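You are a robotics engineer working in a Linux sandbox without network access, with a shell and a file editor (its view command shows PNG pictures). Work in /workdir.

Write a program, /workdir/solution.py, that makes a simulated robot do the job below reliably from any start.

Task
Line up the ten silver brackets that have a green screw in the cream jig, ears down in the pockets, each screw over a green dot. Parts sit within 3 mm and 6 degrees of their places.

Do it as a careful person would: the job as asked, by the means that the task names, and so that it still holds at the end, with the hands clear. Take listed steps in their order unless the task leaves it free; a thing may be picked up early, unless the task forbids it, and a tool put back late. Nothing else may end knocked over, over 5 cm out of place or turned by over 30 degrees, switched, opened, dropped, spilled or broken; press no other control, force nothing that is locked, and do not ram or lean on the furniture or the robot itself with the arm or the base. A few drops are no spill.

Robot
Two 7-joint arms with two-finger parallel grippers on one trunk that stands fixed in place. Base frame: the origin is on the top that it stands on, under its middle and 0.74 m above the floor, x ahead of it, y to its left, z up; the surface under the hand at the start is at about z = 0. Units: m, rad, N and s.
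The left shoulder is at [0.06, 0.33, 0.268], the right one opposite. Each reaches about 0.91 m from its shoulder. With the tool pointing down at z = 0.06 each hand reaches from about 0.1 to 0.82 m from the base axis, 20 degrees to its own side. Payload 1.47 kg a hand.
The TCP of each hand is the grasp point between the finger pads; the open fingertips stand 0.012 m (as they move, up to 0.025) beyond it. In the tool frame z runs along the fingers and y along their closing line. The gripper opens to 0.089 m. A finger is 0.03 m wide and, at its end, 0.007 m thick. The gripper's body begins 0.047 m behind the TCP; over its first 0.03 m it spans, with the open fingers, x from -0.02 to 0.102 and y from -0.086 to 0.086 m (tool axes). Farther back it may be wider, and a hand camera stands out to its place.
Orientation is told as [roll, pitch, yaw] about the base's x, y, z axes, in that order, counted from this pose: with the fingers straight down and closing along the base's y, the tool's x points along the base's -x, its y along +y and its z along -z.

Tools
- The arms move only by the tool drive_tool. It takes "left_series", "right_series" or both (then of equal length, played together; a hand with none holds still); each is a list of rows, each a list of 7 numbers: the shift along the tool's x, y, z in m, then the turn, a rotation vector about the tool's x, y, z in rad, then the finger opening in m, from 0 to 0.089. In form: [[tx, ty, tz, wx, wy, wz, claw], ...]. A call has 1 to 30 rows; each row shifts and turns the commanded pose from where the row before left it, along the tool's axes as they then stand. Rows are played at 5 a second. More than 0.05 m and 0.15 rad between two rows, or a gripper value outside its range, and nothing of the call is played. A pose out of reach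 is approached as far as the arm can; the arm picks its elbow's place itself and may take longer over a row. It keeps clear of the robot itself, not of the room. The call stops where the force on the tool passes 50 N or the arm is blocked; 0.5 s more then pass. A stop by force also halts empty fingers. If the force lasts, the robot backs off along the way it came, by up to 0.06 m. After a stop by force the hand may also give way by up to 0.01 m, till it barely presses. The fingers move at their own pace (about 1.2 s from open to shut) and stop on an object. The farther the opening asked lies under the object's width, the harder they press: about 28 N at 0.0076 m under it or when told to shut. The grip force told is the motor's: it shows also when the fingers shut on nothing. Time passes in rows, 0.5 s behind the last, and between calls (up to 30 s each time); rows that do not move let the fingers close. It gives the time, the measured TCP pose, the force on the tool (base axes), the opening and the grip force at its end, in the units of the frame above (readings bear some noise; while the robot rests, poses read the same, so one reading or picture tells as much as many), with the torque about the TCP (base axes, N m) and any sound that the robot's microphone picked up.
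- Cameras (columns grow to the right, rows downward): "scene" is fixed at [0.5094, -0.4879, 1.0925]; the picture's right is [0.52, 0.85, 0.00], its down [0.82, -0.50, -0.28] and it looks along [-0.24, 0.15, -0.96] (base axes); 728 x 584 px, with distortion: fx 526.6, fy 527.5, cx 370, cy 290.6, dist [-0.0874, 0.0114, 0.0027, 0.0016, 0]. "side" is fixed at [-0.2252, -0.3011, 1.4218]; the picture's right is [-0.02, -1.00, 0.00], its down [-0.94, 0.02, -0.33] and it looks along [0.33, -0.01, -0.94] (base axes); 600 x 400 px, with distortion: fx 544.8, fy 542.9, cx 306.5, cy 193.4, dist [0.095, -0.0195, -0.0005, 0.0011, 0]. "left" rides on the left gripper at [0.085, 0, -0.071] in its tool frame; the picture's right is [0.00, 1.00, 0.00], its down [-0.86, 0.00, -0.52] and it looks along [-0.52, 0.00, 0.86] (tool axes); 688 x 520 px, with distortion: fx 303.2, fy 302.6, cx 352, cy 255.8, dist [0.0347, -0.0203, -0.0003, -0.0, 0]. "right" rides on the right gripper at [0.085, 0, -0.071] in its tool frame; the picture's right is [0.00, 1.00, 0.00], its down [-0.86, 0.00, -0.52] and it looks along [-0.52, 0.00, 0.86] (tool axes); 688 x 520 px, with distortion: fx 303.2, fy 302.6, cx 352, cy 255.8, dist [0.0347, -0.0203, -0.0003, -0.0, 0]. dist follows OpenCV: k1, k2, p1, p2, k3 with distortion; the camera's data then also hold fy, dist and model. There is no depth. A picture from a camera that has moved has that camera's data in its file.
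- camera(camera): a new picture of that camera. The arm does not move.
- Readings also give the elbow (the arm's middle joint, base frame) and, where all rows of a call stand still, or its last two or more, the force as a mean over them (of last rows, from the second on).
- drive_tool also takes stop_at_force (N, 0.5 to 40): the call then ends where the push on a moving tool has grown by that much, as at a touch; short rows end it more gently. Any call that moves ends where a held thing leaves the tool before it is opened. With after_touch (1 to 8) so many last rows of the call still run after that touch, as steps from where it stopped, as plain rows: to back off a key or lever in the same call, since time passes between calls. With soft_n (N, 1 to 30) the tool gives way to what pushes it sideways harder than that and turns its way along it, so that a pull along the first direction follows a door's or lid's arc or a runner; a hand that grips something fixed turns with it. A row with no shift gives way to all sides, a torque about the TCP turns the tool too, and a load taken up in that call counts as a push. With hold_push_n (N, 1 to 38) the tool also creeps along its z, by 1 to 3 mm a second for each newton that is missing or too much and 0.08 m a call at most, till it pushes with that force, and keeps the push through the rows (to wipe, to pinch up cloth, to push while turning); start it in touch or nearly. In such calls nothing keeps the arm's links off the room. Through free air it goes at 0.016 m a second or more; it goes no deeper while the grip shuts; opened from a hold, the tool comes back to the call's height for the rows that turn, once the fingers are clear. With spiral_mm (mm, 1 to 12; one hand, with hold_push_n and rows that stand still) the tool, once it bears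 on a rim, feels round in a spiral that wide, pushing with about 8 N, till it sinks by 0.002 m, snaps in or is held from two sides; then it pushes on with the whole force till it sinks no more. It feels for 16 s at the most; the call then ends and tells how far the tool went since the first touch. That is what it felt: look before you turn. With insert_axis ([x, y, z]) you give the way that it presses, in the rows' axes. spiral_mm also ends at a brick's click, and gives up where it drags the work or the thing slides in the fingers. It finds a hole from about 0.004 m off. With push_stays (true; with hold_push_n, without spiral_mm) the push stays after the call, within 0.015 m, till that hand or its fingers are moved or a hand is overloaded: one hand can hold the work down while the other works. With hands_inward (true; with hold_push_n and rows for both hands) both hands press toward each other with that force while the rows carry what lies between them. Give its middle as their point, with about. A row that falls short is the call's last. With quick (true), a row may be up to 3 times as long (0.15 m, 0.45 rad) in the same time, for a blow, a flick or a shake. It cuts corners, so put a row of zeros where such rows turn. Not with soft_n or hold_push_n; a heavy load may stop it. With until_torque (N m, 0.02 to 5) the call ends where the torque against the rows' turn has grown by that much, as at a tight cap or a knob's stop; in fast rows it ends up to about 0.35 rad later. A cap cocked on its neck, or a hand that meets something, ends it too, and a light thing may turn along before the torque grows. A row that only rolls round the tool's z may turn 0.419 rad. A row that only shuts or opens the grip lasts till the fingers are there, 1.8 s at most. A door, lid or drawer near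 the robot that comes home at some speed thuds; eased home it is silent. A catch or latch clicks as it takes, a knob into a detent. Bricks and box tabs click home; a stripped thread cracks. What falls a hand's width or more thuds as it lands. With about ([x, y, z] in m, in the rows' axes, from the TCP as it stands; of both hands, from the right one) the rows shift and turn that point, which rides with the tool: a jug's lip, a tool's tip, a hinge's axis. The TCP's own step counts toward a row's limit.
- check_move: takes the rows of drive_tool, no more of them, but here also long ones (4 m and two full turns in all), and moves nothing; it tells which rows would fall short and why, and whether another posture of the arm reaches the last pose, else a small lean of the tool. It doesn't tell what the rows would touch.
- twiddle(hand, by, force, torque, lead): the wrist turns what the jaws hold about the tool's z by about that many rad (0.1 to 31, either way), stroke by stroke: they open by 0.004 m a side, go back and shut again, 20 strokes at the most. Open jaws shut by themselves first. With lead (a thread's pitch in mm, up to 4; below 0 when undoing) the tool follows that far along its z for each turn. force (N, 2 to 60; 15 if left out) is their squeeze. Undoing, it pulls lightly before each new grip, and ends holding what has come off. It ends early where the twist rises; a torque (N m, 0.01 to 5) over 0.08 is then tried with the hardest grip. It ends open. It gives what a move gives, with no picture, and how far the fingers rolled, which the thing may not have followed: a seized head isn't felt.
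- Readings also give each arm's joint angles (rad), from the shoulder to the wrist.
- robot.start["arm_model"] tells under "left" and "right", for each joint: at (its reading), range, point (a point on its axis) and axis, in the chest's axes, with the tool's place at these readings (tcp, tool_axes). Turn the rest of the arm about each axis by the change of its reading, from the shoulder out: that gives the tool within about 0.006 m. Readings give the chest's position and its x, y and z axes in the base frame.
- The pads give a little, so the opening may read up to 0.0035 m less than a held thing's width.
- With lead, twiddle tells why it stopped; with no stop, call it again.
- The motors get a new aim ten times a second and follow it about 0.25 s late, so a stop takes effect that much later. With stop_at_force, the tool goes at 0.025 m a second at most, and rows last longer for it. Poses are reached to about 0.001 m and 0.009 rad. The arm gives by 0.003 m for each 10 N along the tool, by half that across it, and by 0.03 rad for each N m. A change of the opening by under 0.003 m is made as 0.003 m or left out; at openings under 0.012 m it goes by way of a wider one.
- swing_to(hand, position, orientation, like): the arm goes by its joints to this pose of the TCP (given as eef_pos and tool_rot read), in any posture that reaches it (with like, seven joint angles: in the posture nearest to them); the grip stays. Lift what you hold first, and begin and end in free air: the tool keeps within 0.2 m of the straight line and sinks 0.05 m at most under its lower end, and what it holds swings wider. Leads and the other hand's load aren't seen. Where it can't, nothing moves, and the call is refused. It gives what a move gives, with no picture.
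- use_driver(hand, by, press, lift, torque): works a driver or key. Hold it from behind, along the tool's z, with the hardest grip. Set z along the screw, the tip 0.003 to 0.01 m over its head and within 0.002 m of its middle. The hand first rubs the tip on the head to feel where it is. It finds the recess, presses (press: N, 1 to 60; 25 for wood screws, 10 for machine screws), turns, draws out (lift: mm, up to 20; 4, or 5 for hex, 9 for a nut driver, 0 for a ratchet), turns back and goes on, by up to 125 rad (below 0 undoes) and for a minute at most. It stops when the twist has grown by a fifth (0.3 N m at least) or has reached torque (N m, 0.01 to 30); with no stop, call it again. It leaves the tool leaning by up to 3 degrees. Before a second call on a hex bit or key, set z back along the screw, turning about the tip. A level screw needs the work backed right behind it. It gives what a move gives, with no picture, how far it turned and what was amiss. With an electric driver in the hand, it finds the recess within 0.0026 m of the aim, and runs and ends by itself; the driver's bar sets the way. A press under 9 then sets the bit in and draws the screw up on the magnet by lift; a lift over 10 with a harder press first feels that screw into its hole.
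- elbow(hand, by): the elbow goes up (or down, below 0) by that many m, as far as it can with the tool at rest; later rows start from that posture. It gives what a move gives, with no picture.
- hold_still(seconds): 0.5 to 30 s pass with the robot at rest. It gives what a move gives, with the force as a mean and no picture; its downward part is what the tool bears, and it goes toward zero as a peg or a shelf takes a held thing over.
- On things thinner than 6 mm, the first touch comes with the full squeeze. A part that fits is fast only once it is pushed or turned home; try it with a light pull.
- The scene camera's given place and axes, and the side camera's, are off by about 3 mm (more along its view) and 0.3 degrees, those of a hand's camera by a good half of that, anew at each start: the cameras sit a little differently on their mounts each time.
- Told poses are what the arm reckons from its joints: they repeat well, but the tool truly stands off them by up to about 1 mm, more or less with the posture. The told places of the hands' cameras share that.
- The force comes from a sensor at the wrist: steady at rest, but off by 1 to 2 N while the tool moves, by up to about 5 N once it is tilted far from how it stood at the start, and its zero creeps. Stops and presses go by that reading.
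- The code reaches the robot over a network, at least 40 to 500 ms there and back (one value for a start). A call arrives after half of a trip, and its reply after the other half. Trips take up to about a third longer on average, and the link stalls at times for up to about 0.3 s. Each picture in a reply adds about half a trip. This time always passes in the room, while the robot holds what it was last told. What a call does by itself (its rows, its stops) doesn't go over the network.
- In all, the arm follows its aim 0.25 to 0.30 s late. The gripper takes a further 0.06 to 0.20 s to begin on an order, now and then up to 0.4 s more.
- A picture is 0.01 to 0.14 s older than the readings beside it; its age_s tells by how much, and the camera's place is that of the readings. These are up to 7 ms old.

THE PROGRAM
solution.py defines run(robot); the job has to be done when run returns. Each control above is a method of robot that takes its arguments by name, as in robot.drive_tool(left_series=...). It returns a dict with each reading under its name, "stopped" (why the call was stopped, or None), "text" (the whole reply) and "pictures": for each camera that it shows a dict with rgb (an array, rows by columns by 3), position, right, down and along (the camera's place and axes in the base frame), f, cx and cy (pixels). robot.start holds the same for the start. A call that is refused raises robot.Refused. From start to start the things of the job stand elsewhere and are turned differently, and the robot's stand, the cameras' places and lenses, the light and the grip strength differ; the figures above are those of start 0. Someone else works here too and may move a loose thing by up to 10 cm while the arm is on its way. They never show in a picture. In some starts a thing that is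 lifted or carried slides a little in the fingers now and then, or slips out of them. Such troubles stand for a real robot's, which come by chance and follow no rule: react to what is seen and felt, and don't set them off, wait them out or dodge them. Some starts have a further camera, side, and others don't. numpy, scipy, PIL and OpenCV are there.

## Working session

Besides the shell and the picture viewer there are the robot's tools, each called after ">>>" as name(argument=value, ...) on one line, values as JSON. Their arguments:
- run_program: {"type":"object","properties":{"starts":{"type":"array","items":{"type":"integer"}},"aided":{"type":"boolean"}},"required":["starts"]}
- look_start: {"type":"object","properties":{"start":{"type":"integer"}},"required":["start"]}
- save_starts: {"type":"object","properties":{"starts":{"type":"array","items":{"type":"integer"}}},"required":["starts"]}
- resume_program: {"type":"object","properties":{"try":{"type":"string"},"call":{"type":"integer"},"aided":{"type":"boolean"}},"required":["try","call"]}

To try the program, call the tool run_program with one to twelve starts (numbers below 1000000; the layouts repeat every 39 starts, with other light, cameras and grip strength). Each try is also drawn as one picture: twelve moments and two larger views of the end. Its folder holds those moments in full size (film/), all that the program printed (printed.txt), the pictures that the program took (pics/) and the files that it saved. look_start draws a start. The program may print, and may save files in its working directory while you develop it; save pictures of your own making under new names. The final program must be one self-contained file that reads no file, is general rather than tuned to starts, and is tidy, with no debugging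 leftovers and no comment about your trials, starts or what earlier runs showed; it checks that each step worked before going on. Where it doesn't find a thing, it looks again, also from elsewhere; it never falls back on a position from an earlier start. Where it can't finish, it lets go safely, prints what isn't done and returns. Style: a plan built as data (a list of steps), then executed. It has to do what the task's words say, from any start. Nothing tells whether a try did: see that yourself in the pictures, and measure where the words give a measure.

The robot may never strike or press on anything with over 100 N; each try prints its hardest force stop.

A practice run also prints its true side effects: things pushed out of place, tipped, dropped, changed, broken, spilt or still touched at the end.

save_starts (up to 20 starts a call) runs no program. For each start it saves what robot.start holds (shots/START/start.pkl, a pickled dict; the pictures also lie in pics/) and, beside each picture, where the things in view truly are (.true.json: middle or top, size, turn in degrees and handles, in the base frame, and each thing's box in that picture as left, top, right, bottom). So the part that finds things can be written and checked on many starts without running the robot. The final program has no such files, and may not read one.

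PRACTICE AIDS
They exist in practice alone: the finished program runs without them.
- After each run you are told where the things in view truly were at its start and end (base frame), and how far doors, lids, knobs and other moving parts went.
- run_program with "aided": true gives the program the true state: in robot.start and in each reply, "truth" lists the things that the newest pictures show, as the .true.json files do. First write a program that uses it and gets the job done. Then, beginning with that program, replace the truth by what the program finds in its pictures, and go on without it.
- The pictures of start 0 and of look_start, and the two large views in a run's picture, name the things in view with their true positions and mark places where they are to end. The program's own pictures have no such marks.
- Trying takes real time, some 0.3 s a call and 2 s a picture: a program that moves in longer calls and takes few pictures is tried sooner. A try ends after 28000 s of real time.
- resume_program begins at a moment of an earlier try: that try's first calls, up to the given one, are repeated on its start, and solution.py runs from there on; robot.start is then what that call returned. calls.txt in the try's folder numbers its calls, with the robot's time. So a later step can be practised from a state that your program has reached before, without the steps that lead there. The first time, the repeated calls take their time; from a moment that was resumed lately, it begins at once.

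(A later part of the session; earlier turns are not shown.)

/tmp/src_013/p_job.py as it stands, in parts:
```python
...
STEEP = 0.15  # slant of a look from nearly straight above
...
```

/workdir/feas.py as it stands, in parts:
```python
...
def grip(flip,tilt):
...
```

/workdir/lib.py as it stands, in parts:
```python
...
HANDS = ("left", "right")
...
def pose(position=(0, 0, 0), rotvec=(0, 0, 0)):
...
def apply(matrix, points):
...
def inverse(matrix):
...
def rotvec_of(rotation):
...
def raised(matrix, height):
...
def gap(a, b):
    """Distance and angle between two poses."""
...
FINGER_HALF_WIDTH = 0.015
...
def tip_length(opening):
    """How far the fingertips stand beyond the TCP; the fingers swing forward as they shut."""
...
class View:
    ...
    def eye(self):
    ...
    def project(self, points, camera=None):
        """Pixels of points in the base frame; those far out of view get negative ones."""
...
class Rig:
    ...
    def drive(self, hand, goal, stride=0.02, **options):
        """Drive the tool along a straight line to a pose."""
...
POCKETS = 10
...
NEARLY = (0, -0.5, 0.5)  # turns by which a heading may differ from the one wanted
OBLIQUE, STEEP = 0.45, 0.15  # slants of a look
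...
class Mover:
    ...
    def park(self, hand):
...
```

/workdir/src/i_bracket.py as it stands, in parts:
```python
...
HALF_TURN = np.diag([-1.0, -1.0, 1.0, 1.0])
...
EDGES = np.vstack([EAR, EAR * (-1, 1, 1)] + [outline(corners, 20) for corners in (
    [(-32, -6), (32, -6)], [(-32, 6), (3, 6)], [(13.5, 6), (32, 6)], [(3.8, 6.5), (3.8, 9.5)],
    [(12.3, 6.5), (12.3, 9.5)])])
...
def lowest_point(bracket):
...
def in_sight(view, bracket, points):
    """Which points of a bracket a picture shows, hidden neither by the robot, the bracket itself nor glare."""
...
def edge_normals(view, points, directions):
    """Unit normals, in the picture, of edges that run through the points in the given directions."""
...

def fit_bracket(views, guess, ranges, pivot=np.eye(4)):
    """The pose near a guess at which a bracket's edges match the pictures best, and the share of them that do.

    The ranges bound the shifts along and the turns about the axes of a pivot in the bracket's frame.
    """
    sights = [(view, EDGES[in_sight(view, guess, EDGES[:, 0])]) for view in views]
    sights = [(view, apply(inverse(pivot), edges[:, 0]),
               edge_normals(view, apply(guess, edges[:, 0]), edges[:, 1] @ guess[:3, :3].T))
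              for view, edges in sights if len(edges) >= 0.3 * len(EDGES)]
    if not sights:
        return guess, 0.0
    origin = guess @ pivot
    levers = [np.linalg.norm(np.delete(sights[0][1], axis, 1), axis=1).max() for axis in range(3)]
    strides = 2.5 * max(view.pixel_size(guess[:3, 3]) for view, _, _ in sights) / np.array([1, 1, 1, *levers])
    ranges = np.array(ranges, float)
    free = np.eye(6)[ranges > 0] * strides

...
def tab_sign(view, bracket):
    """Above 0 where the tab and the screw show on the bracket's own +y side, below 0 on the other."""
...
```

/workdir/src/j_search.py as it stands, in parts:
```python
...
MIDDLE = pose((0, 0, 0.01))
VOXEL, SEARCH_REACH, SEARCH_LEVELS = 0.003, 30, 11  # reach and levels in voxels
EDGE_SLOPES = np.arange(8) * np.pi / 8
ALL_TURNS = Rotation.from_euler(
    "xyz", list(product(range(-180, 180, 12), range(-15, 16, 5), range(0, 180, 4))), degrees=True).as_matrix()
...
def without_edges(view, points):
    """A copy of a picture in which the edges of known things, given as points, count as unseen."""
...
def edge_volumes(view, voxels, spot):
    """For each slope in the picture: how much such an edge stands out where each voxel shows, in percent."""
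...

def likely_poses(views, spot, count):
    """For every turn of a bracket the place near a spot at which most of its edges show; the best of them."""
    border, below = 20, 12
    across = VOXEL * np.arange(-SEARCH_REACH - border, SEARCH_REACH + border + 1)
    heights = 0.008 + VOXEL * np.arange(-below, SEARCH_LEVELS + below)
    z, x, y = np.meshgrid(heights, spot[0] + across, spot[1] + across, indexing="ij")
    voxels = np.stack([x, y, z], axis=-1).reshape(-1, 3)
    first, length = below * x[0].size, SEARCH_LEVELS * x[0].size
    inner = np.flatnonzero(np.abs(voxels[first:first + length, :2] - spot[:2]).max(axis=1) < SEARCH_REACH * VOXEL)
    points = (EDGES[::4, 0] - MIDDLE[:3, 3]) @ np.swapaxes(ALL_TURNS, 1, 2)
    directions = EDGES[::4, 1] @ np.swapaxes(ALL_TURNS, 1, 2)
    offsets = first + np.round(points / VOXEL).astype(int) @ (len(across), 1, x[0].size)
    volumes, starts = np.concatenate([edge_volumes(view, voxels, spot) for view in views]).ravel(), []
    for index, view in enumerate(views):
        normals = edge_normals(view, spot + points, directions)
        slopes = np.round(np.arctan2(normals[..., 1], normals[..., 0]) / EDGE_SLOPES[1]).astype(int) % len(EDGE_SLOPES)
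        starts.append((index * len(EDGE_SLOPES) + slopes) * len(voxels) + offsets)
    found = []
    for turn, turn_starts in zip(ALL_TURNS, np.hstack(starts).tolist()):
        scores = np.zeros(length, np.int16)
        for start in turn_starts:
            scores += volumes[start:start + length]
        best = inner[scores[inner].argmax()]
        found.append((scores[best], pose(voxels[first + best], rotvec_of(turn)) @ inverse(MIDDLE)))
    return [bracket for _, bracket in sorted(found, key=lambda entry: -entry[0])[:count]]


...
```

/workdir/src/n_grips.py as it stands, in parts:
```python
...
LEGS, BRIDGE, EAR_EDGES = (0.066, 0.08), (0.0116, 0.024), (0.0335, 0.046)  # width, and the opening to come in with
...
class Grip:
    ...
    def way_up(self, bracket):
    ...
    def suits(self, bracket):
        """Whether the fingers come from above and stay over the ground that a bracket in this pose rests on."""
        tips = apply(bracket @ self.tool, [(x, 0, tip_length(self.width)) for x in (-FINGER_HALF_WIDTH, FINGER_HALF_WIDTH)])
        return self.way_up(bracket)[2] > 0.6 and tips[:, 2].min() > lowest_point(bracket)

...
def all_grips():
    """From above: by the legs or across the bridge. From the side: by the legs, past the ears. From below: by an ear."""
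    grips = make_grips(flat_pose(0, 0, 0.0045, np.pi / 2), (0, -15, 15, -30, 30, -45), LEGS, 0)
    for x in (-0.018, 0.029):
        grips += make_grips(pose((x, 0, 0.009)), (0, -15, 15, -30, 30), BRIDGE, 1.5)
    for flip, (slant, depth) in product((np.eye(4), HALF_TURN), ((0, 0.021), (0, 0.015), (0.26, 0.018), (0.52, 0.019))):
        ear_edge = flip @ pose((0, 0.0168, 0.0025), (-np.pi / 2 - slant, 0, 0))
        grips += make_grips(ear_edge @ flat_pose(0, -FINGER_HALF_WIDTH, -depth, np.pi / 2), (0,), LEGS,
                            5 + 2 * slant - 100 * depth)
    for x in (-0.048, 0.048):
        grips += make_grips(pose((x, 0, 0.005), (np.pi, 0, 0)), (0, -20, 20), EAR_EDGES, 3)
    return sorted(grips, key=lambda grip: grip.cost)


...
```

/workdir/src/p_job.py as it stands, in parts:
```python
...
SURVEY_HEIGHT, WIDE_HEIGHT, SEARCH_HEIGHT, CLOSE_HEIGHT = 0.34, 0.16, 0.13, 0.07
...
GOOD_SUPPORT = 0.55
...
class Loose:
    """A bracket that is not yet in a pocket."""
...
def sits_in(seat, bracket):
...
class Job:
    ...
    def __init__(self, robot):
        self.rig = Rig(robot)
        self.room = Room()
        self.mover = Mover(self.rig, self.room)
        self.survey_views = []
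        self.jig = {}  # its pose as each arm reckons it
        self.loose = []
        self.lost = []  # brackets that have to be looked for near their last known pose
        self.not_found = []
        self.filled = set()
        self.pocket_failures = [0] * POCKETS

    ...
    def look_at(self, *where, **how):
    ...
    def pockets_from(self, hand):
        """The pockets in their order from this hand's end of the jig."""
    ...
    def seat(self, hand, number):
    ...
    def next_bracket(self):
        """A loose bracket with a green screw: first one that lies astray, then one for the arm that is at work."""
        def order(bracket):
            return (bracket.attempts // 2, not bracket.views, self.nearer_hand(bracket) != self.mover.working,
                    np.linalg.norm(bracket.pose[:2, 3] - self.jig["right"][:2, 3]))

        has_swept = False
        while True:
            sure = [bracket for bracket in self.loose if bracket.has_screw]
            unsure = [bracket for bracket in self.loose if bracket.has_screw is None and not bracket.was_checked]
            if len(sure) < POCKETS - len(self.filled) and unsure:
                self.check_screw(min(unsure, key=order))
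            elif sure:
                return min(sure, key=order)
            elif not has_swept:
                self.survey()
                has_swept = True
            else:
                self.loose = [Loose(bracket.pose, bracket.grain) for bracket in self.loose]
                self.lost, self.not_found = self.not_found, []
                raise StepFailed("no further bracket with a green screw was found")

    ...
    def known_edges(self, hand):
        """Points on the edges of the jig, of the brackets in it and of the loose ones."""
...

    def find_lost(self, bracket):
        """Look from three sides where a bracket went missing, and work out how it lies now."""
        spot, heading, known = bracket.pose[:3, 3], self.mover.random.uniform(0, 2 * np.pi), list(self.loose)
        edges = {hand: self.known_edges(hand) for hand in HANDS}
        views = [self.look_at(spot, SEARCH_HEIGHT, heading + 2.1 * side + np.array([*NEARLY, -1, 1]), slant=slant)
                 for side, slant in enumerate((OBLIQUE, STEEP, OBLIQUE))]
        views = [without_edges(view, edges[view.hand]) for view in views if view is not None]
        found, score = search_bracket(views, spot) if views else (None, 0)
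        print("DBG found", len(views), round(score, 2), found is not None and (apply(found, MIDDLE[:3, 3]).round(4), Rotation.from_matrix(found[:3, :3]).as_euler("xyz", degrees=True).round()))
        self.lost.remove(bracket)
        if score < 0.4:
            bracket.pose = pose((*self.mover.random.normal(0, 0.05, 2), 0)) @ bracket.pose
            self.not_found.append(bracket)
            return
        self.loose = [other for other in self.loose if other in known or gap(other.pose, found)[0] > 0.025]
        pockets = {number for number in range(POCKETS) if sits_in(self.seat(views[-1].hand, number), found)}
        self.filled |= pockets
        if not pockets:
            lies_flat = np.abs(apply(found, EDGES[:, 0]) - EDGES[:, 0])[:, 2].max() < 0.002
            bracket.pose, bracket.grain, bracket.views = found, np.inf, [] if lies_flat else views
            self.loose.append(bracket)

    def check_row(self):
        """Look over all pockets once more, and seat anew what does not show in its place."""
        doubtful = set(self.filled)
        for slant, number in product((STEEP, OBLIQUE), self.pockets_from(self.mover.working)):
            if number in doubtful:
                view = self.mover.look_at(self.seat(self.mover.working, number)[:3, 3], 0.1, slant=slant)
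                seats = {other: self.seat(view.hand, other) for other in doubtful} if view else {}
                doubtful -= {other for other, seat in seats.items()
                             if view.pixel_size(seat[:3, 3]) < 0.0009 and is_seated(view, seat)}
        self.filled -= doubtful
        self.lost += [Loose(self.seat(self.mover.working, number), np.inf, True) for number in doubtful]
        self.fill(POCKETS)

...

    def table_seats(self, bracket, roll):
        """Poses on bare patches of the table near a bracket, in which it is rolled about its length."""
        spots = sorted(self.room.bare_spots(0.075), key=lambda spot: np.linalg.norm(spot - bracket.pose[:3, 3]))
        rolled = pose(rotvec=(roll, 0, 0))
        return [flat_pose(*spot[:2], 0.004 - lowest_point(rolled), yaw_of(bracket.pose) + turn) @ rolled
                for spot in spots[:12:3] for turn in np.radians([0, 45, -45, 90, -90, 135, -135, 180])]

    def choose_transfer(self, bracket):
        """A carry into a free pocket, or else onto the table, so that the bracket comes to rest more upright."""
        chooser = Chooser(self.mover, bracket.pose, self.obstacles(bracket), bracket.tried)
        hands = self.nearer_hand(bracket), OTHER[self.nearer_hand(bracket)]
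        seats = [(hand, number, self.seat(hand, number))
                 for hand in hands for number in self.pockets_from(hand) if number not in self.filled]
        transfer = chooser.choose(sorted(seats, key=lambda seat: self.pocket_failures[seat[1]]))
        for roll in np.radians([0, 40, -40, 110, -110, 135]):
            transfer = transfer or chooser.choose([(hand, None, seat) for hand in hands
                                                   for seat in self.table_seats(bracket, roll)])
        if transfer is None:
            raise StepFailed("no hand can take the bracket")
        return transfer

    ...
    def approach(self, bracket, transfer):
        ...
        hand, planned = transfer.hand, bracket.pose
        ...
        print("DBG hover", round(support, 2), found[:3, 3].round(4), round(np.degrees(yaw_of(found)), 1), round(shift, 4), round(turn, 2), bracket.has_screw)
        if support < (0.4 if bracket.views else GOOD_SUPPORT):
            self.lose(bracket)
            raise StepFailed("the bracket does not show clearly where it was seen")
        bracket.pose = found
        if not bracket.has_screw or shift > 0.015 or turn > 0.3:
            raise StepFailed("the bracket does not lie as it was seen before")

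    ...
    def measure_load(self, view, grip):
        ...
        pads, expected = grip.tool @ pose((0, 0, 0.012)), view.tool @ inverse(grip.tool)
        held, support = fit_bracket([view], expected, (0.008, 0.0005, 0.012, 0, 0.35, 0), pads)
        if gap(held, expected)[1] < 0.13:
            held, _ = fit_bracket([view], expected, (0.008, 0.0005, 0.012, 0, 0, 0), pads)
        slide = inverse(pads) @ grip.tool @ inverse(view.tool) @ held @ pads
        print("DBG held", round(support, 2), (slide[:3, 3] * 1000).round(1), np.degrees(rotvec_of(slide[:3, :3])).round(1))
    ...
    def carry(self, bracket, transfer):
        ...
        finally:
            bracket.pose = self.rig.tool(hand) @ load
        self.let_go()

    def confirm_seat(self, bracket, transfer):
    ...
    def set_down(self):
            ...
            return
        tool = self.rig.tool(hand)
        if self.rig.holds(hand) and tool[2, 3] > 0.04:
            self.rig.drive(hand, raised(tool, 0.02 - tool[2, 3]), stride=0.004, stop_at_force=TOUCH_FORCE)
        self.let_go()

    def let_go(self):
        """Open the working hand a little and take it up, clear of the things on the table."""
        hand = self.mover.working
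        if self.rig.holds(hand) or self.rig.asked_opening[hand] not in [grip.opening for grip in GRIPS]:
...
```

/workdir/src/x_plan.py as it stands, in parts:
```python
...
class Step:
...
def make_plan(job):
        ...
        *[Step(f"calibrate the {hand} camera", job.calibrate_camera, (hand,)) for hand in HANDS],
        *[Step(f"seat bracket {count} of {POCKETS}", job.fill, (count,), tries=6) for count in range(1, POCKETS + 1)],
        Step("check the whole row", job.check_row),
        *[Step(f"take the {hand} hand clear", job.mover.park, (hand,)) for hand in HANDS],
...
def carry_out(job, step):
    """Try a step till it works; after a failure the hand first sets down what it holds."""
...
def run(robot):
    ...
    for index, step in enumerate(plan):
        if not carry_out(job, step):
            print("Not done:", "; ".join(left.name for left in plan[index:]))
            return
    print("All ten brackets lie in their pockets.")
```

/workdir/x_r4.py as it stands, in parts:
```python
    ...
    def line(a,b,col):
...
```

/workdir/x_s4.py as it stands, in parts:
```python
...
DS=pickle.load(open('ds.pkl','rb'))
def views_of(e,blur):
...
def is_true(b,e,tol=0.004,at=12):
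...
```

```bash
cd /workdir; cat x_s4.py; cat x_ds.py; cat x_l2.sh; ls runs | tail -8
```

```text
from lib import *
import pickle,sys,time,lib
np.set_printoptions(suppress=True,linewidth=200,precision=3)
DS=pickle.load(open('ds.pkl','rb'))
def views_of(e,blur):
    out=[]
    for v,pts in zip(e['views'],e['edges']):
        v=View(**{**v,'rgb':v['rgb'].astype(np.float32)})
        if blur: v.edge_tensor=cv2.GaussianBlur(v.edge_tensor,(0,0),blur)
        out.append(without_edges(v,pts))
    return out
def likely(views, spot, count, dedupe):
    border, below = 20, 12
    across = VOXEL * np.arange(-SEARCH_REACH - border, SEARCH_REACH + border + 1)
    heights = 0.008 + VOXEL * np.arange(-below, SEARCH_LEVELS + below)
    z, x, y = np.meshgrid(heights, spot[0] + across, spot[1] + across, indexing="ij")
    voxels = np.stack([x, y, z], axis=-1).reshape(-1, 3)
    first, length = below * x[0].size, SEARCH_LEVELS * x[0].size
    inner = np.flatnonzero(np.abs(voxels[first:first + length, :2] - spot[:2]).max(axis=1) < SEARCH_REACH * VOXEL)
    iz=voxels[first+inner,2]
    points = (EDGES[::4, 0] - MIDDLE[:3, 3]) @ np.swapaxes(ALL_TURNS, 1, 2)
    directions = EDGES[::4, 1] @ np.swapaxes(ALL_TURNS, 1, 2)
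    offsets = first + np.round(points / VOXEL).astype(int) @ (len(across), 1, x[0].size)
    volumes, starts, keys = np.concatenate([edge_volumes(view, voxels, spot) for view in views]).ravel(), [], []
    for index, view in enumerate(views):
        normals = edge_normals(view, spot + points, directions)
        slopes = np.round(np.arctan2(normals[..., 1], normals[..., 0]) / EDGE_SLOPES[1]).astype(int) % len(EDGE_SLOPES)
        starts.append((index * len(EDGE_SLOPES) + slopes) * len(voxels) + offsets)
        keys.append(np.round(view.project(spot+points)/dedupe).astype(int)@(1,1000)*8+index if dedupe else np.arange(slopes.size).reshape(slopes.shape)*8+index)
    found = []
    for turn, ts, ks, low in zip(ALL_TURNS, np.hstack(starts), np.hstack(keys), points[:,:,2].min(axis=1)):
        scores = np.zeros(length, np.int16)
        for start in dict(zip(ks.tolist(),ts.tolist())).values():
            scores += volumes[start:start + length]
        ok=inner[np.searchsorted(iz,-low-0.003):]
        best = ok[scores[ok].argmax()]
        found.append((scores[best], pose(voxels[first + best], rotvec_of(turn)) @ inverse(MIDDLE)))
    return [bracket for _, bracket in sorted(found, key=lambda entry: -entry[0])[:count]]
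def is_true(b,e,tol=0.004,at=12):
    c=apply(b,[0,0,.01]); return any(np.linalg.norm(c-t['centre'])<tol and abs(np.degrees(np.arccos(np.clip(b[2,2],-1,1)))-t['tilt'])<at and abs(np.sin(yaw_of(b)-np.radians(t['yaw'])))<0.12 for t in e['targets'])
def refined(views,b):
    for _ in range(2): b,s=fit_bracket(views,b,[1e-9]*6,MIDDLE)
    sh=np.mean([in_sight(v,b,EDGES[:,0]) for v in views]); return b,s*sh**.5*(lowest_point(b)>-0.003)
if __name__=='__main__':
    names=['4_1:23','4_1:34','4_12:36','4_12:46','4_12:54','4_16:35','4_16:49','3_12:26','3_12:34','3_13:37','4_7:48','4_12:92']
    for e in [e for e in DS if e['name'] in names][int(sys.argv[1])::2]:
        line=[]
        for blur,dd in ((0,0),(0,6),(1,6)):
            V=views_of(e,blur); C=likely(V,e['spot'],2000,dd); rank=next((k for k,b in enumerate(C) if is_true(b,e,0.006,16)),-1)
            F=[refined(V,b) for b in C[:40]+[C[rank]]]
            line.append(f"#{rank} T{max([s for b,s in F if is_true(b,e)]+[0]):.2f} F{max([s for b,s in F if not is_true(b,e,0.008,30)]+[0]):.2f}")
        print(e['name'],e['targets'][0]['tilt'],' | '.join(line),flush=True)
"""dataset of searches: /tmp/ds.pkl = list of dict(name, views, spot, edges, targets)"""
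from x_dd import *
import sys
out=[]
for d in sys.argv[1:]:
    vs,told,mount=run_views(d); meta=pickle.load(open(f'runs/{d}/views.pkl','rb'))[0]; L=open(f'runs/{d}/printed.txt').read().split('\n')
    jig=find_jig([v for v in vs[:14] if v.tool[2,3]>0.3]); J={h:calibrate([v for v in vs[:20] if v.hand==h and v.tool[2,3]<0.12][:4],told[h],jig)[1] for h in HANDS}; seen=[]
    for i,l in enumerate(L):
        if not l.startswith('DBG lost' if d[:3]!='013' else 'DBG dropped'): continue
        x,y=map(float,re.findall(r'-?\d+\.?\d*(?:e[-+]\d+)?',l)[:2]); ids=[]
        for m in L[i+1:]:
            if m.startswith('DBG pic'): ids.append(int(m.split()[2]))
            if m.startswith('DBG found') or len(ids)==3: break
        T={tuple(t['centre']):t for k in ids for t in meta[k]['truth'] or [] if 'zinc bracket' in t['name']}.values()
        tg=[t for t in T if (t['tilt']>1 or t['centre'][2]>0.0195) and np.abs(np.array(t['centre'][:2])-(x,y)).max()<0.088]
        if not tg or not ids: continue
        key=(tg[0]['tilt']>170,)
        if tg[0]['tilt']>170 and seen.count(key)>=1: continue
        seen.append(key); V=[vs[k] for k in ids]; kn=[]
        for u in T:
            if u in tg or u['tilt']>1 or np.abs(np.array(u['centre'][:2])-(x,y)).max()>0.2: continue
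            kn.append(fit_bracket(V,flat_pose(*u['centre'][:2],u['centre'][2]-0.0102,np.radians(u['yaw'])),(0.002,0.002,0.001,0,0,0.02))[0])
        edges=[np.vstack([apply(J[v.hand],JIG_EDGES)]+[apply(k,EDGES[:,0]) for k in kn]) for v in V]
        out.append(dict(name=f'{d[2:3]}_{d[9:]}:{ids[0]}',views=[{**{k:getattr(v,k) for k in('camera','matrix','distortion','hand','tool','opening','covered')},'rgb':v.rgb.astype(np.uint8)} for v in V],spot=np.array([x,y,0.02]),edges=edges,targets=tg))
        print(out[-1]['name'],len(V),[(t['tilt'],t['centre']) for t in tg],flush=True)
pickle.dump(out,open('ds.pkl','wb'))
#!/bin/bash
grep -v "^left_\|^right_\|^ *$" runs/$1/printed.txt | grep -v "${2:-DBG pic}" | sed 's/stopped in row.*commanded pose now/../; s/array//g; s/DBG //; s/  */ /g' | cut -c1-140
013_start11
013_start12
013_start13
013_start15
014_start1
014_start12
014_start16
014_start7
```

```bash
cd /workdir; cp -r src /tmp/src_014; python3 - <<'EOF'
import re
def sub(path, old, new, count=1):
    s=open(path).read(); assert old in s, (path, old); open(path,'w').write(s.replace(old,new,count))
sub('src/i_bracket.py','def fit_bracket(views, guess, ranges, pivot=np.eye(4)):','def fit_bracket(views, guess, ranges, pivot=np.eye(4), least_in_sight=0.3):')
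sub('src/i_bracket.py','if len(edges) >= 0.3 * len(EDGES)]','if len(edges) >= least_in_sight * len(EDGES)]')
s=open('src/j_search.py').read()
a=s.index('def likely_poses'); 
new='''def likely_poses(views, spot):
    """For every turn of a bracket the place near a spot at which most of its edges show; the best come first."""
    border, below = 20, 12
    across = VOXEL * np.arange(-SEARCH_REACH - border, SEARCH_REACH + border + 1)
    heights = 0.008 + VOXEL * np.arange(-below, SEARCH_LEVELS + below)
    z, x, y = np.meshgrid(heights, spot[0] + across, spot[1] + across, indexing="ij")
    voxels = np.stack([x, y, z], axis=-1).reshape(-1, 3)
    first, length = below * x[0].size, SEARCH_LEVELS * x[0].size
    inner = np.flatnonzero(np.abs(voxels[first:first + length, :2] - spot[:2]).max(axis=1) < SEARCH_REACH * VOXEL)
    points = (EDGES[::4, 0] - MIDDLE[:3, 3]) @ np.swapaxes(ALL_TURNS, 1, 2)
    directions = EDGES[::4, 1] @ np.swapaxes(ALL_TURNS, 1, 2)
    offsets = first + np.round(points / VOXEL).astype(int) @ (len(across), 1, x[0].size)
    over_table = np.searchsorted(voxels[first + inner, 2], -points[..., 2].min(axis=1) - 0.003)
    volumes = np.concatenate([edge_volumes(view, voxels, spot) for view in views]).ravel()
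    starts, patches = [], []
    for index, view in enumerate(views):
        normals = edge_normals(view, spot + points, directions)
        slopes = np.round(np.arctan2(normals[..., 1], normals[..., 0]) / EDGE_SLOPES[1]).astype(int) % len(EDGE_SLOPES)
        starts.append((index * len(EDGE_SLOPES) + slopes) * len(voxels) + offsets)
        patches.append(np.round(view.project(spot + points) / 6).astype(int) @ (1, 1000) * len(views) + index)
    found = []
    for turn, turn_starts, turn_patches, lowest in zip(ALL_TURNS, np.hstack(starts), np.hstack(patches), over_table):
        scores = np.zeros(length, np.int16)
        for start in dict(zip(turn_patches.tolist(), turn_starts.tolist())).values():  # a patch of pixels counts once
            scores += volumes[start:start + length]
        best = inner[lowest + scores[inner[lowest:]].argmax()]
        found.append((scores[best], pose(voxels[first + best], rotvec_of(turn)) @ inverse(MIDDLE)))
    return [bracket for _, bracket in sorted(found, key=lambda entry: -entry[0])]


def unlike_poses(brackets, count, apart=0.008):
    """The first poses of a list of which no two put a bracket's ears and bridge at nearly the same places."""
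    marks = np.array([apply(bracket, [(0.05, 0.016, 0), (-0.05, -0.016, 0), (0, 0, 0.02)]) for bracket in brackets])
    is_left, chosen = np.ones(len(brackets), bool), []
    while is_left.any() and len(chosen) < count:
        chosen.append(is_left.argmax())
        is_left &= np.linalg.norm(marks - marks[chosen[-1]], axis=2).max(axis=1) > apart
    return [brackets[index] for index in chosen]


def at_rest(bracket):
    """A bracket's pose set down on the table if it nearly touches it; pictures tell heights least well."""
    return raised(bracket, 0.0007 - lowest_point(bracket)) if lowest_point(bracket) < 0.0055 else bracket


def search_bracket(views, spot):
    """The pose of a bracket that lies in any way near a spot, and how well the pictures bear that out."""
    def refined(bracket):
        for _ in range(2):
            bracket, support = fit_bracket(views, bracket, [1e-9] * 6, MIDDLE)
        share_in_sight = np.mean([in_sight(view, bracket, EDGES[:, 0]) for view in views])
        return bracket, support * np.sqrt(share_in_sight) * (lowest_point(bracket) > -0.003)

    guesses = unlike_poses(likely_poses(views, np.append(spot[:2], 0.02)), 200)
    bracket, score = max(map(refined, guesses), key=lambda fit: fit[1])
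    if sum(tab_sign(view, bracket) for view in views) < 0:
        bracket, score = refined(bracket @ HALF_TURN)
    return at_rest(bracket), score


'''
open('src/j_search.py','w').write(s[:a]+new)
EOF
./build.sh x_dbg.py
cat > x_s6.py <<'EOF'
from x_s4 import *
for e in DS[int(sys.argv[1])::2]:
    V=views_of(e,0); t=time.process_time(); C=likely_poses(V,e['spot']); t1=time.process_time()-t; line=[]; cache={}
    def R(b):
        if id(b) not in cache: cache[id(b)]=refined(V,b)
        return cache[id(b)]
    for apart in (0,0.005,0.008):
        U=unlike_poses(C,200,apart) if apart else C[:200]; F=[R(b) for b in U]
        tr=[(k,s) for k,(b,s) in enumerate(F) if is_true(b,e)]; T=max([s for k,s in tr]+[0]); rank=next((k for k,s in tr if s>0.9*T),-1)
        line.append(f"#{rank} T{T:.2f} F{max([s for b,s in F if not is_true(b,e,0.008,30)]+[0]):.2f}")
    print(e['name'],len(V),e['targets'][0]['tilt'],' | '.join(line),round(t1),flush=True)
EOF
export OMP_NUM_THREADS=1; (python3 x_s6.py 0 > /tmp/s6a.txt &) ; python3 x_s6.py 1 > /tmp/s6b.txt; sleep 20; cat /tmp/s6a.txt /tmp/s6b.txt
```

```text
4_1:19 3 142 #0 T0.78 F0.61 | #0 T0.78 F0.61 | #0 T0.78 F0.60 15
4_1:34 3 120 #-1 T0.00 F0.17 | #-1 T0.00 F0.18 | #-1 T0.00 F0.23 13
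4_7:22 3 166 #0 T0.66 F0.26 | #0 T0.65 F0.26 | #0 T0.65 F0.26 13
4_7:36 3 5 #0 T0.79 F0.39 | #0 T0.79 F0.39 | #0 T0.79 F0.39 15
4_7:58 3 4 #0 T0.67 F0.36 | #0 T0.66 F0.39 | #0 T0.66 F0.36 13
4_12:46 3 5 #158 T0.55 F0.22 | #134 T0.55 F0.25 | #78 T0.55 F0.34 14
4_12:75 3 5 #0 T0.62 F0.34 | #0 T0.62 F0.34 | #0 T0.62 F0.34 13
4_12:92 3 5 #0 T0.67 F0.35 | #0 T0.67 F0.35 | #0 T0.67 F0.35 12
4_16:24 1 180 #1 T0.87 F0.49 | #1 T0.87 F0.51 | #1 T0.87 F0.48 4
4_16:39 3 120 #0 T0.49 F0.26 | #0 T0.49 F0.26 | #0 T0.49 F0.26 12
4_16:56 3 14 #0 T0.77 F0.38 | #0 T0.77 F0.38 | #0 T0.76 F0.38 12
4_16:66 3 5 #0 T0.66 F0.36 | #0 T0.65 F0.36 | #0 T0.65 F0.36 12
3_11:30 3 168 #0 T0.73 F0.49 | #0 T0.73 F0.49 | #0 T0.72 F0.49 12
3_12:26 3 64 #4 T0.45 F0.29 | #2 T0.44 F0.29 | #0 T0.39 F0.28 12
3_12:34 3 7 #0 T0.70 F0.29 | #0 T0.70 F0.29 | #0 T0.70 F0.29 12
3_13:25 3 180 #0 T0.74 F0.44 | #0 T0.74 F0.44 | #0 T0.74 F0.38 12
3_15:26 3 9 #0 T0.57 F0.44 | #0 T0.57 F0.44 | #0 T0.57 F0.35 13
3_15:34 3 5 #0 T0.85 F0.33 | #0 T0.84 F0.33 | #0 T0.84 F0.30 12
4_1:23 3 96 #1 T0.42 F0.33 | #9 T0.42 F0.32 | #3 T0.36 F0.32 15
4_1:47 3 180 #0 T0.76 F0.50 | #0 T0.76 F0.45 | #0 T0.76 F0.45 13
4_7:26 3 180 #0 T0.90 F0.62 | #0 T0.90 F0.62 | #0 T0.90 F0.62 13
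4_7:48 3 4 #0 T0.64 F0.37 | #0 T0.63 F0.37 | #0 T0.64 F0.37 15
4_12:36 3 5 #5 T0.56 F0.26 | #5 T0.56 F0.25 | #4 T0.56 F0.27 15
4_12:54 3 120 #0 T0.31 F0.34 | #0 T0.31 F0.31 | #0 T0.31 F0.34 14
4_12:78 3 5 #2 T0.58 F0.28 | #2 T0.57 F0.28 | #2 T0.56 F0.25 12
4_12:95 3 5 #0 T0.66 F0.27 | #0 T0.66 F0.27 | #0 T0.65 F0.27 12
4_16:35 3 120 #1 T0.60 F0.36 | #1 T0.60 F0.36 | #1 T0.60 F0.36 12
4_16:49 3 120 #0 T0.56 F0.28 | #0 T0.56 F0.28 | #0 T0.56 F0.25 12
4_16:59 3 120 #0 T0.61 F0.34 | #0 T0.61 F0.34 | #0 T0.61 F0.29 12
3_11:26 3 138 #0 T0.75 F0.51 | #0 T0.75 F0.51 | #0 T0.75 F0.51 12
3_11:38 3 10 #0 T0.73 F0.31 | #0 T0.73 F0.31 | #0 T0.73 F0.28 12
3_12:30 3 5 #0 T0.82 F0.39 | #0 T0.82 F0.39 | #0 T0.82 F0.34 12
3_12:38 3 5 #0 T0.70 F0.27 | #0 T0.70 F0.27 | #0 T0.70 F0.27 13
3_13:37 3 90 #0 T0.36 F0.26 | #0 T0.36 F0.26 | #0 T0.36 F0.28 12
3_15:30 3 0 #0 T0.73 F0.38 | #0 T0.72 F0.35 | #0 T0.72 F0.35 12
3_15:38 3 5 #0 T0.80 F0.36 | #0 T0.80 F0.36 | #0 T0.80 F0.36 12
```

```bash
cd /workdir; python3 - <<'EOF'
def sub(path, old, new, count=1):
    s=open(path).read(); assert old in s, (path, old); open(path,'w').write(s.replace(old,new,count))
s=open('src/j_search.py').read()
a=s.index('def unlike_poses'); b=s.index('def at_rest')
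s=s[:a]+s[b:]
s=s.replace('''    guesses = unlike_poses(likely_poses(views, np.append(spot[:2], 0.02)), 200)
    bracket, score = max(map(refined, guesses), key=lambda fit: fit[1])
''','''    bracket, score = max(map(refined, likely_poses(views, np.append(spot[:2], 0.02))[:200]), key=lambda fit: fit[1])
''')
open('src/j_search.py','w').write(s)
sub('src/n_grips.py','(np.pi, 0, 0)), (0, -20, 20), EAR_EDGES, 3)','(np.pi, 0, 0)), (0,), EAR_EDGES, 3)')
sub('src/n_grips.py','''        tips = apply(bracket @ self.tool, [(x, 0, tip_length(self.width)) for x in (-FINGER_HALF_WIDTH, FINGER_HALF_WIDTH)])
''','''        corners = [(side * FINGER_HALF_WIDTH, 0, tip_length(self.width)) for side in (-1, 1)]
        tips = apply(bracket @ self.tool, corners)
''')
sub('src/n_grips.py','"""From above: by the legs or across the bridge. From the side: by the legs, past the ears. From below: by an ear."""','"""From above: by the legs or across the bridge. From the side: by the legs. From below: by an ear."""')
P='src/p_job.py'
s=open(P).read()
a=s.index('    def find_lost'); b=s.index('    def check_row')
s=s[:a]+'''    def search_near(self, spot):
        """Pose of a bracket near a spot that is not yet known, with its pictures. A faint find has to repeat."""
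        edges, before = {hand: self.known_edges(hand) for hand in HANDS}, None
        for _ in range(3):
            heading = self.mover.random.uniform(0, 2 * np.pi)
            views = [self.look_at(spot, SEARCH_HEIGHT, heading + 2.1 * side + np.array(NEARLY), slant=slant)
                     for side, slant in enumerate((OBLIQUE, STEEP, OBLIQUE))]
            if not all(views):
                views += [self.look_at(spot, WIDE_HEIGHT, slant=slant) for slant in (STEEP, OBLIQUE)]
            views = [without_edges(view, edges[view.hand]) for view in views if view]
            found, score = search_bracket(views, spot) if views else (None, 0)
            print("DBG found", len(views), round(score, 2), found is not None and (apply(found, MIDDLE[:3, 3]).round(4), Rotation.from_matrix(found[:3, :3]).as_euler("xyz", degrees=True).round()))
            if score < 0.25:
                break
            is_plain = score > 0.6 and np.linalg.norm(found[:2, 3] - spot[:2]) < 0.05
            if is_plain or before is not None and np.all(np.less(gap(before, found), (0.008, 0.25))):
                return found, views
            before, spot = found, found[:3, 3]
        return None, []

    def find_lost(self, bracket):
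        """Work out how a bracket lies now that went missing."""
        known = list(self.loose)
        found, views = self.search_near(bracket.pose[:3, 3])
        self.lost.remove(bracket)
        if found is None:
            self.not_found += [bracket.pose] * bool(bracket.tried)
            return
        self.loose = [other for other in self.loose if other in known or gap(other.pose, found)[0] > 0.025]
        pockets = {number for number in range(POCKETS) if sits_in(self.seat(views[-1].hand, number), found)}
        self.filled |= pockets
        if not pockets:
            lies_flat = np.abs(apply(found, EDGES[:, 0]) - EDGES[:, 0])[:, 2].max() < 0.002
            bracket.pose, bracket.grain, bracket.views = found, np.inf, [] if lies_flat else views
            self.loose.append(bracket)

'''+s[b:]
open(P,'w').write(s)
sub(P,'        self.not_found = []\n','        self.not_found = []  # last known poses of those that did not show there\n')
sub(P,'''                self.lost, self.not_found = self.not_found, []
''','''                self.lost += [Loose(pose((x, y, 0)) @ last, np.inf, True)
                              for last in self.not_found[-2:] for x, y in product((-0.07, 0.07), repeat=2)]
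''')
sub(P,'return (bracket.attempts // 2, not bracket.views, self.nearer_hand','return (not bracket.views, bracket.attempts // 2, self.nearer_hand')
sub(P,'0.004 - lowest_point(rolled)','0.002 - lowest_point(rolled)')
sub(P,'''        seats = [(hand, number, self.seat(hand, number))
                 for hand in hands for number in self.pockets_from(hand) if number not in self.filled]
''','''        seats = [(hand, number, self.seat(hand, number)) for hand in hands for number in self.pockets_from(hand)
                 if number not in self.filled and not self.is_covered(self.seat(hand, number), bracket)]
''')
sub(P,'''    def table_seats(''','''    def is_covered(self, seat, bracket):
        """Whether a loose bracket other than this one lies over a seat."""
        return any((np.abs(apply(inverse(seat) @ other.pose, EDGES[:, 0])[:, :2]) < (0.055, 0.02)).all(axis=1).any()
                   for other in self.loose if other is not bracket)

    def table_seats(''')
sub(P,'if support < (0.4 if bracket.views else GOOD_SUPPORT):','if support < (0.3 if bracket.views else GOOD_SUPPORT):')
sub(P,'''        bracket.pose = found
        if not bracket.has_screw''','''        bracket.pose = at_rest(found) if bracket.views else found
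        if not bracket.has_screw''')
sub(P,'''        held, support = fit_bracket([view], expected, (0.008, 0.0005, 0.012, 0, 0.35, 0), pads)
        if gap(held, expected)[1] < 0.13:
            held, _ = fit_bracket([view], expected, (0.008, 0.0005, 0.012, 0, 0, 0), pads)
''','''        held, support = fit_bracket([view], expected, (0.008, 0.0005, 0.012, 0, 0.35, 0), pads, least_in_sight=0.15)
        if gap(held, expected)[1] < 0.13:
            held, _ = fit_bracket([view], expected, (0.008, 0.0005, 0.012, 0, 0, 0), pads, least_in_sight=0.15)
''')
sub(P,'''            bracket.pose = self.rig.tool(hand) @ load
        self.let_go()
''','''            bracket.pose = self.rig.tool(hand) @ load
        self.let_go(aside=0.03 * grip.way_up(transfer.seat) * (1, 1, 0))
''')
sub(P,'''    def let_go(self):
        """Open the working hand a little and take it up, clear of the things on the table."""
''','''    def let_go(self, aside=(0, 0, 0)):
        """Open the working hand a little, draw it aside and take it up, clear of the things on the table."""
''')
sub(P,'''        tool = self.rig.tool(hand)
        if tool[2, 3] < CLOSE_HEIGHT - 0.005:
''','''        if np.linalg.norm(aside) > 0.003:
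            self.rig.drive(hand, pose(aside) @ self.rig.tool(hand))
        tool = self.rig.tool(hand)
        if tool[2, 3] < CLOSE_HEIGHT - 0.005:
''')
X='src/x_plan.py'
sub(X,'tries=6)','tries=8)')
sub(X,'''        Step("check the whole row", job.check_row),''','''        Step("check the whole row", job.check_row, tries=5),''')
sub(X,'''        if not carry_out(job, step):
            print("Not done:"''','''        if not carry_out(job, step):
            for hand in HANDS:
                with suppress(StepFailed):
                    job.mover.park(hand)
            print("Not done:"''')
EOF
./build.sh x_dbg.py; ./x_l2.sh 014_start16 | sed -n 20,75p
```

```text
down -0.0001 False [0.2, 0.0, 0.1] 0.0672
seat 0.89 [0.1 0.1 0.2] 0.008 0.02
235.4 right 2 0.066 [0. 0. 1.] 0.0 1.1 [ 0.192 -0.129] [ 0.3 -0.507 0.008] [ 0. 0. -0.]
hover 0.84 [ 1.899e-01 -1.300e-01 1.000e-04] 105.9 0.003 0.0 True
grip -0.0001 0.0672 26.3 [0.1, -0.3, 0.2]
held 0.83 [-0.1 0.2 0.1] [-0. 0. 0.]
drv stop [-0.1 0.2 -0. ] [0.1 0. 0. ] .. [0.3, 0.0, 0.1] 0.0672
down 0.0 True [0.3, 0.0, 0.1] 0.0672
seat 0.88 [-0.1 -0. 0.6] 0.004 0.01
264.7 right 3 0.066 [0. 0. 1.] 0.0 1.0 [ 0.349 -0.107] [ 0.3 -0.467 0.008] [ 0. 0. -0.]
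hover 0.93 [ 3.494e-01 -1.065e-01 3.000e-04] -64.4 0.0003 0.0 True
grip -0.0008 0.0672 26.7 [0.0, 0.0, 0.8]
held 0.81 [-0.6 0.1 -0.4] [-0. -0. 0.]
down 0.0004 False [0.1, -0.3, -0.2] 0.0672
seat 0.71 [-0. 0.6 0.3] 0.01 0.94
295.5 right 4 0.066 [0. 0. 1.] 0.0 1.1 [ 0.048 -0.647] [ 0.3 -0.427 0.008] [ 0. 0. -0.]
hover 0.91 [ 4.760e-02 -6.476e-01 -2.000e-04] 128.7 0.0007 0.0 True
grip -0.0 0.0672 26.5 [-0.2, 0.0, 0.4]
dropped True [ 0.2777 -0.4066 0.081 ] 54
seat bracket 5 of 10: SABOTAGE
lost [ 0.277 -0.406 0.081] -32 324.2
found 3 0.6 (([ 0.2833, -0.4014, 0.0179]), ([119., 0., -49.]))
truth [0.283, -0.402, 0.018] -49.0 120
337.3 right None 0.066 [0. 1. 0.] 90.0 10.8 [ 0.29 -0.396] [ 0.46 -0.54 0.014] [40. 0. -4.]
hover 0.66 [ 0.2899 -0.3956 0.0223] -49.2 0.0005 0.01 True
drv stop [-0.3 -0.4 -3.6] [ 0.2 -0.2 0.4] .. [-0.3, -0.3, -0.2] 0.08
grip 0.0036 0.0592 6.7 [-8.3, 4.3, 10.3]
seat bracket 5 of 10: the fingers ended 0.004 m short of the bracket and 0.059 m apart
lost [ 0.29 -0.396 0.022] -49 380.9
found 3 0.49 (([ 0.2755, -0.3958, 0.0168]), ([121., -1., -47.]))
truth [0.275, -0.396, 0.018] -47.0 120
393.6 right 4 0.066 [0. 0. 1.] 0.0 1.4 [ 0.399 -0.76 ] [ 0.3 -0.427 0.008] [ 0. 0. -0.]
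hover 0.92 [ 3.984e-01 -7.596e-01 3.000e-04] -68.6 0.0013 0.01 True
grip 0.0007 0.0672 26.3 [-0.1, -0.5, 0.3]
held 0.88 [-1.4 0.2 3.2] [ 0. -0. -0.]
drv stop [ 0.4 -0.3 -10.1] [-0.2 0.1 0.2] .. l [-0.5, 0.1, 0.6] 0.0672
down 0.0101 True [-0.5, 0.1, 0.6] 0.0672
held 0.86 [-1.4 0.1 3.1] [-0. -0. -0.]
drv stop [ 0.6 -0.7 -10. ] [ 0.5 -0. -0.3] .. l [0.0, -0.3, 0.0] 0.0672
down 0.01 True [0.0, -0.3, 0.0] 0.0672
held 0.85 [-1.3 0.1 3.1] [-0. -0. -0.]
drv stop [ 0.6 -1.1 -10.1] [0.3 0. 0.1] .. l [-0.2, -0.3, 0.7] 0.0672
down 0.0101 True [-0.2, -0.3, 0.7] 0.0672
seat bracket 5 of 10: the ears meet something above the pocket's floor
drv stop [-0.2 0.2 -6.8] [-0.3 -0.2 -0.3] .. [0.3, -0.1, 0.1] 0.0672
lost [ 0.399 -0.761 0.046] -69 465.8
found 3 0.89 (([ 0.4008, -0.7599, 0.0097]), ([ 0., 0., -69.]))
truth [0.401, -0.76, 0.01] -69.0 0
lost [ 0.3 -0.427 0.008] 0 479.3
found 3 0.25 (([ 0.2581, -0.4185, 0.0327]), ([-74., 3., 93.]))
truth [0.276, -0.396, 0.018] -47.0 120
516.0 right 5 0.066 [0. 0. 1.] 0.0 1.0 [ 0.401 -0.76 ] [ 0.3 -0.386 0.008] [ 0. 0. -0.]
hover 0.89 [ 4.009e-01 -7.599e-01 3.000e-04] -68.9 0.0006 0.01 True
grip -0.0009 0.0672 28.0 [0.2, 0.1, 0.6]
held 0.7 [-0.3 0.2 1.1] [ 0. 0. -0.]
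drv stop [ 0.6 -0.4 -18.5] [ 0.1 0.1 -0. ] .. l [0.2, -0.4, 0.3] 0.0672
```

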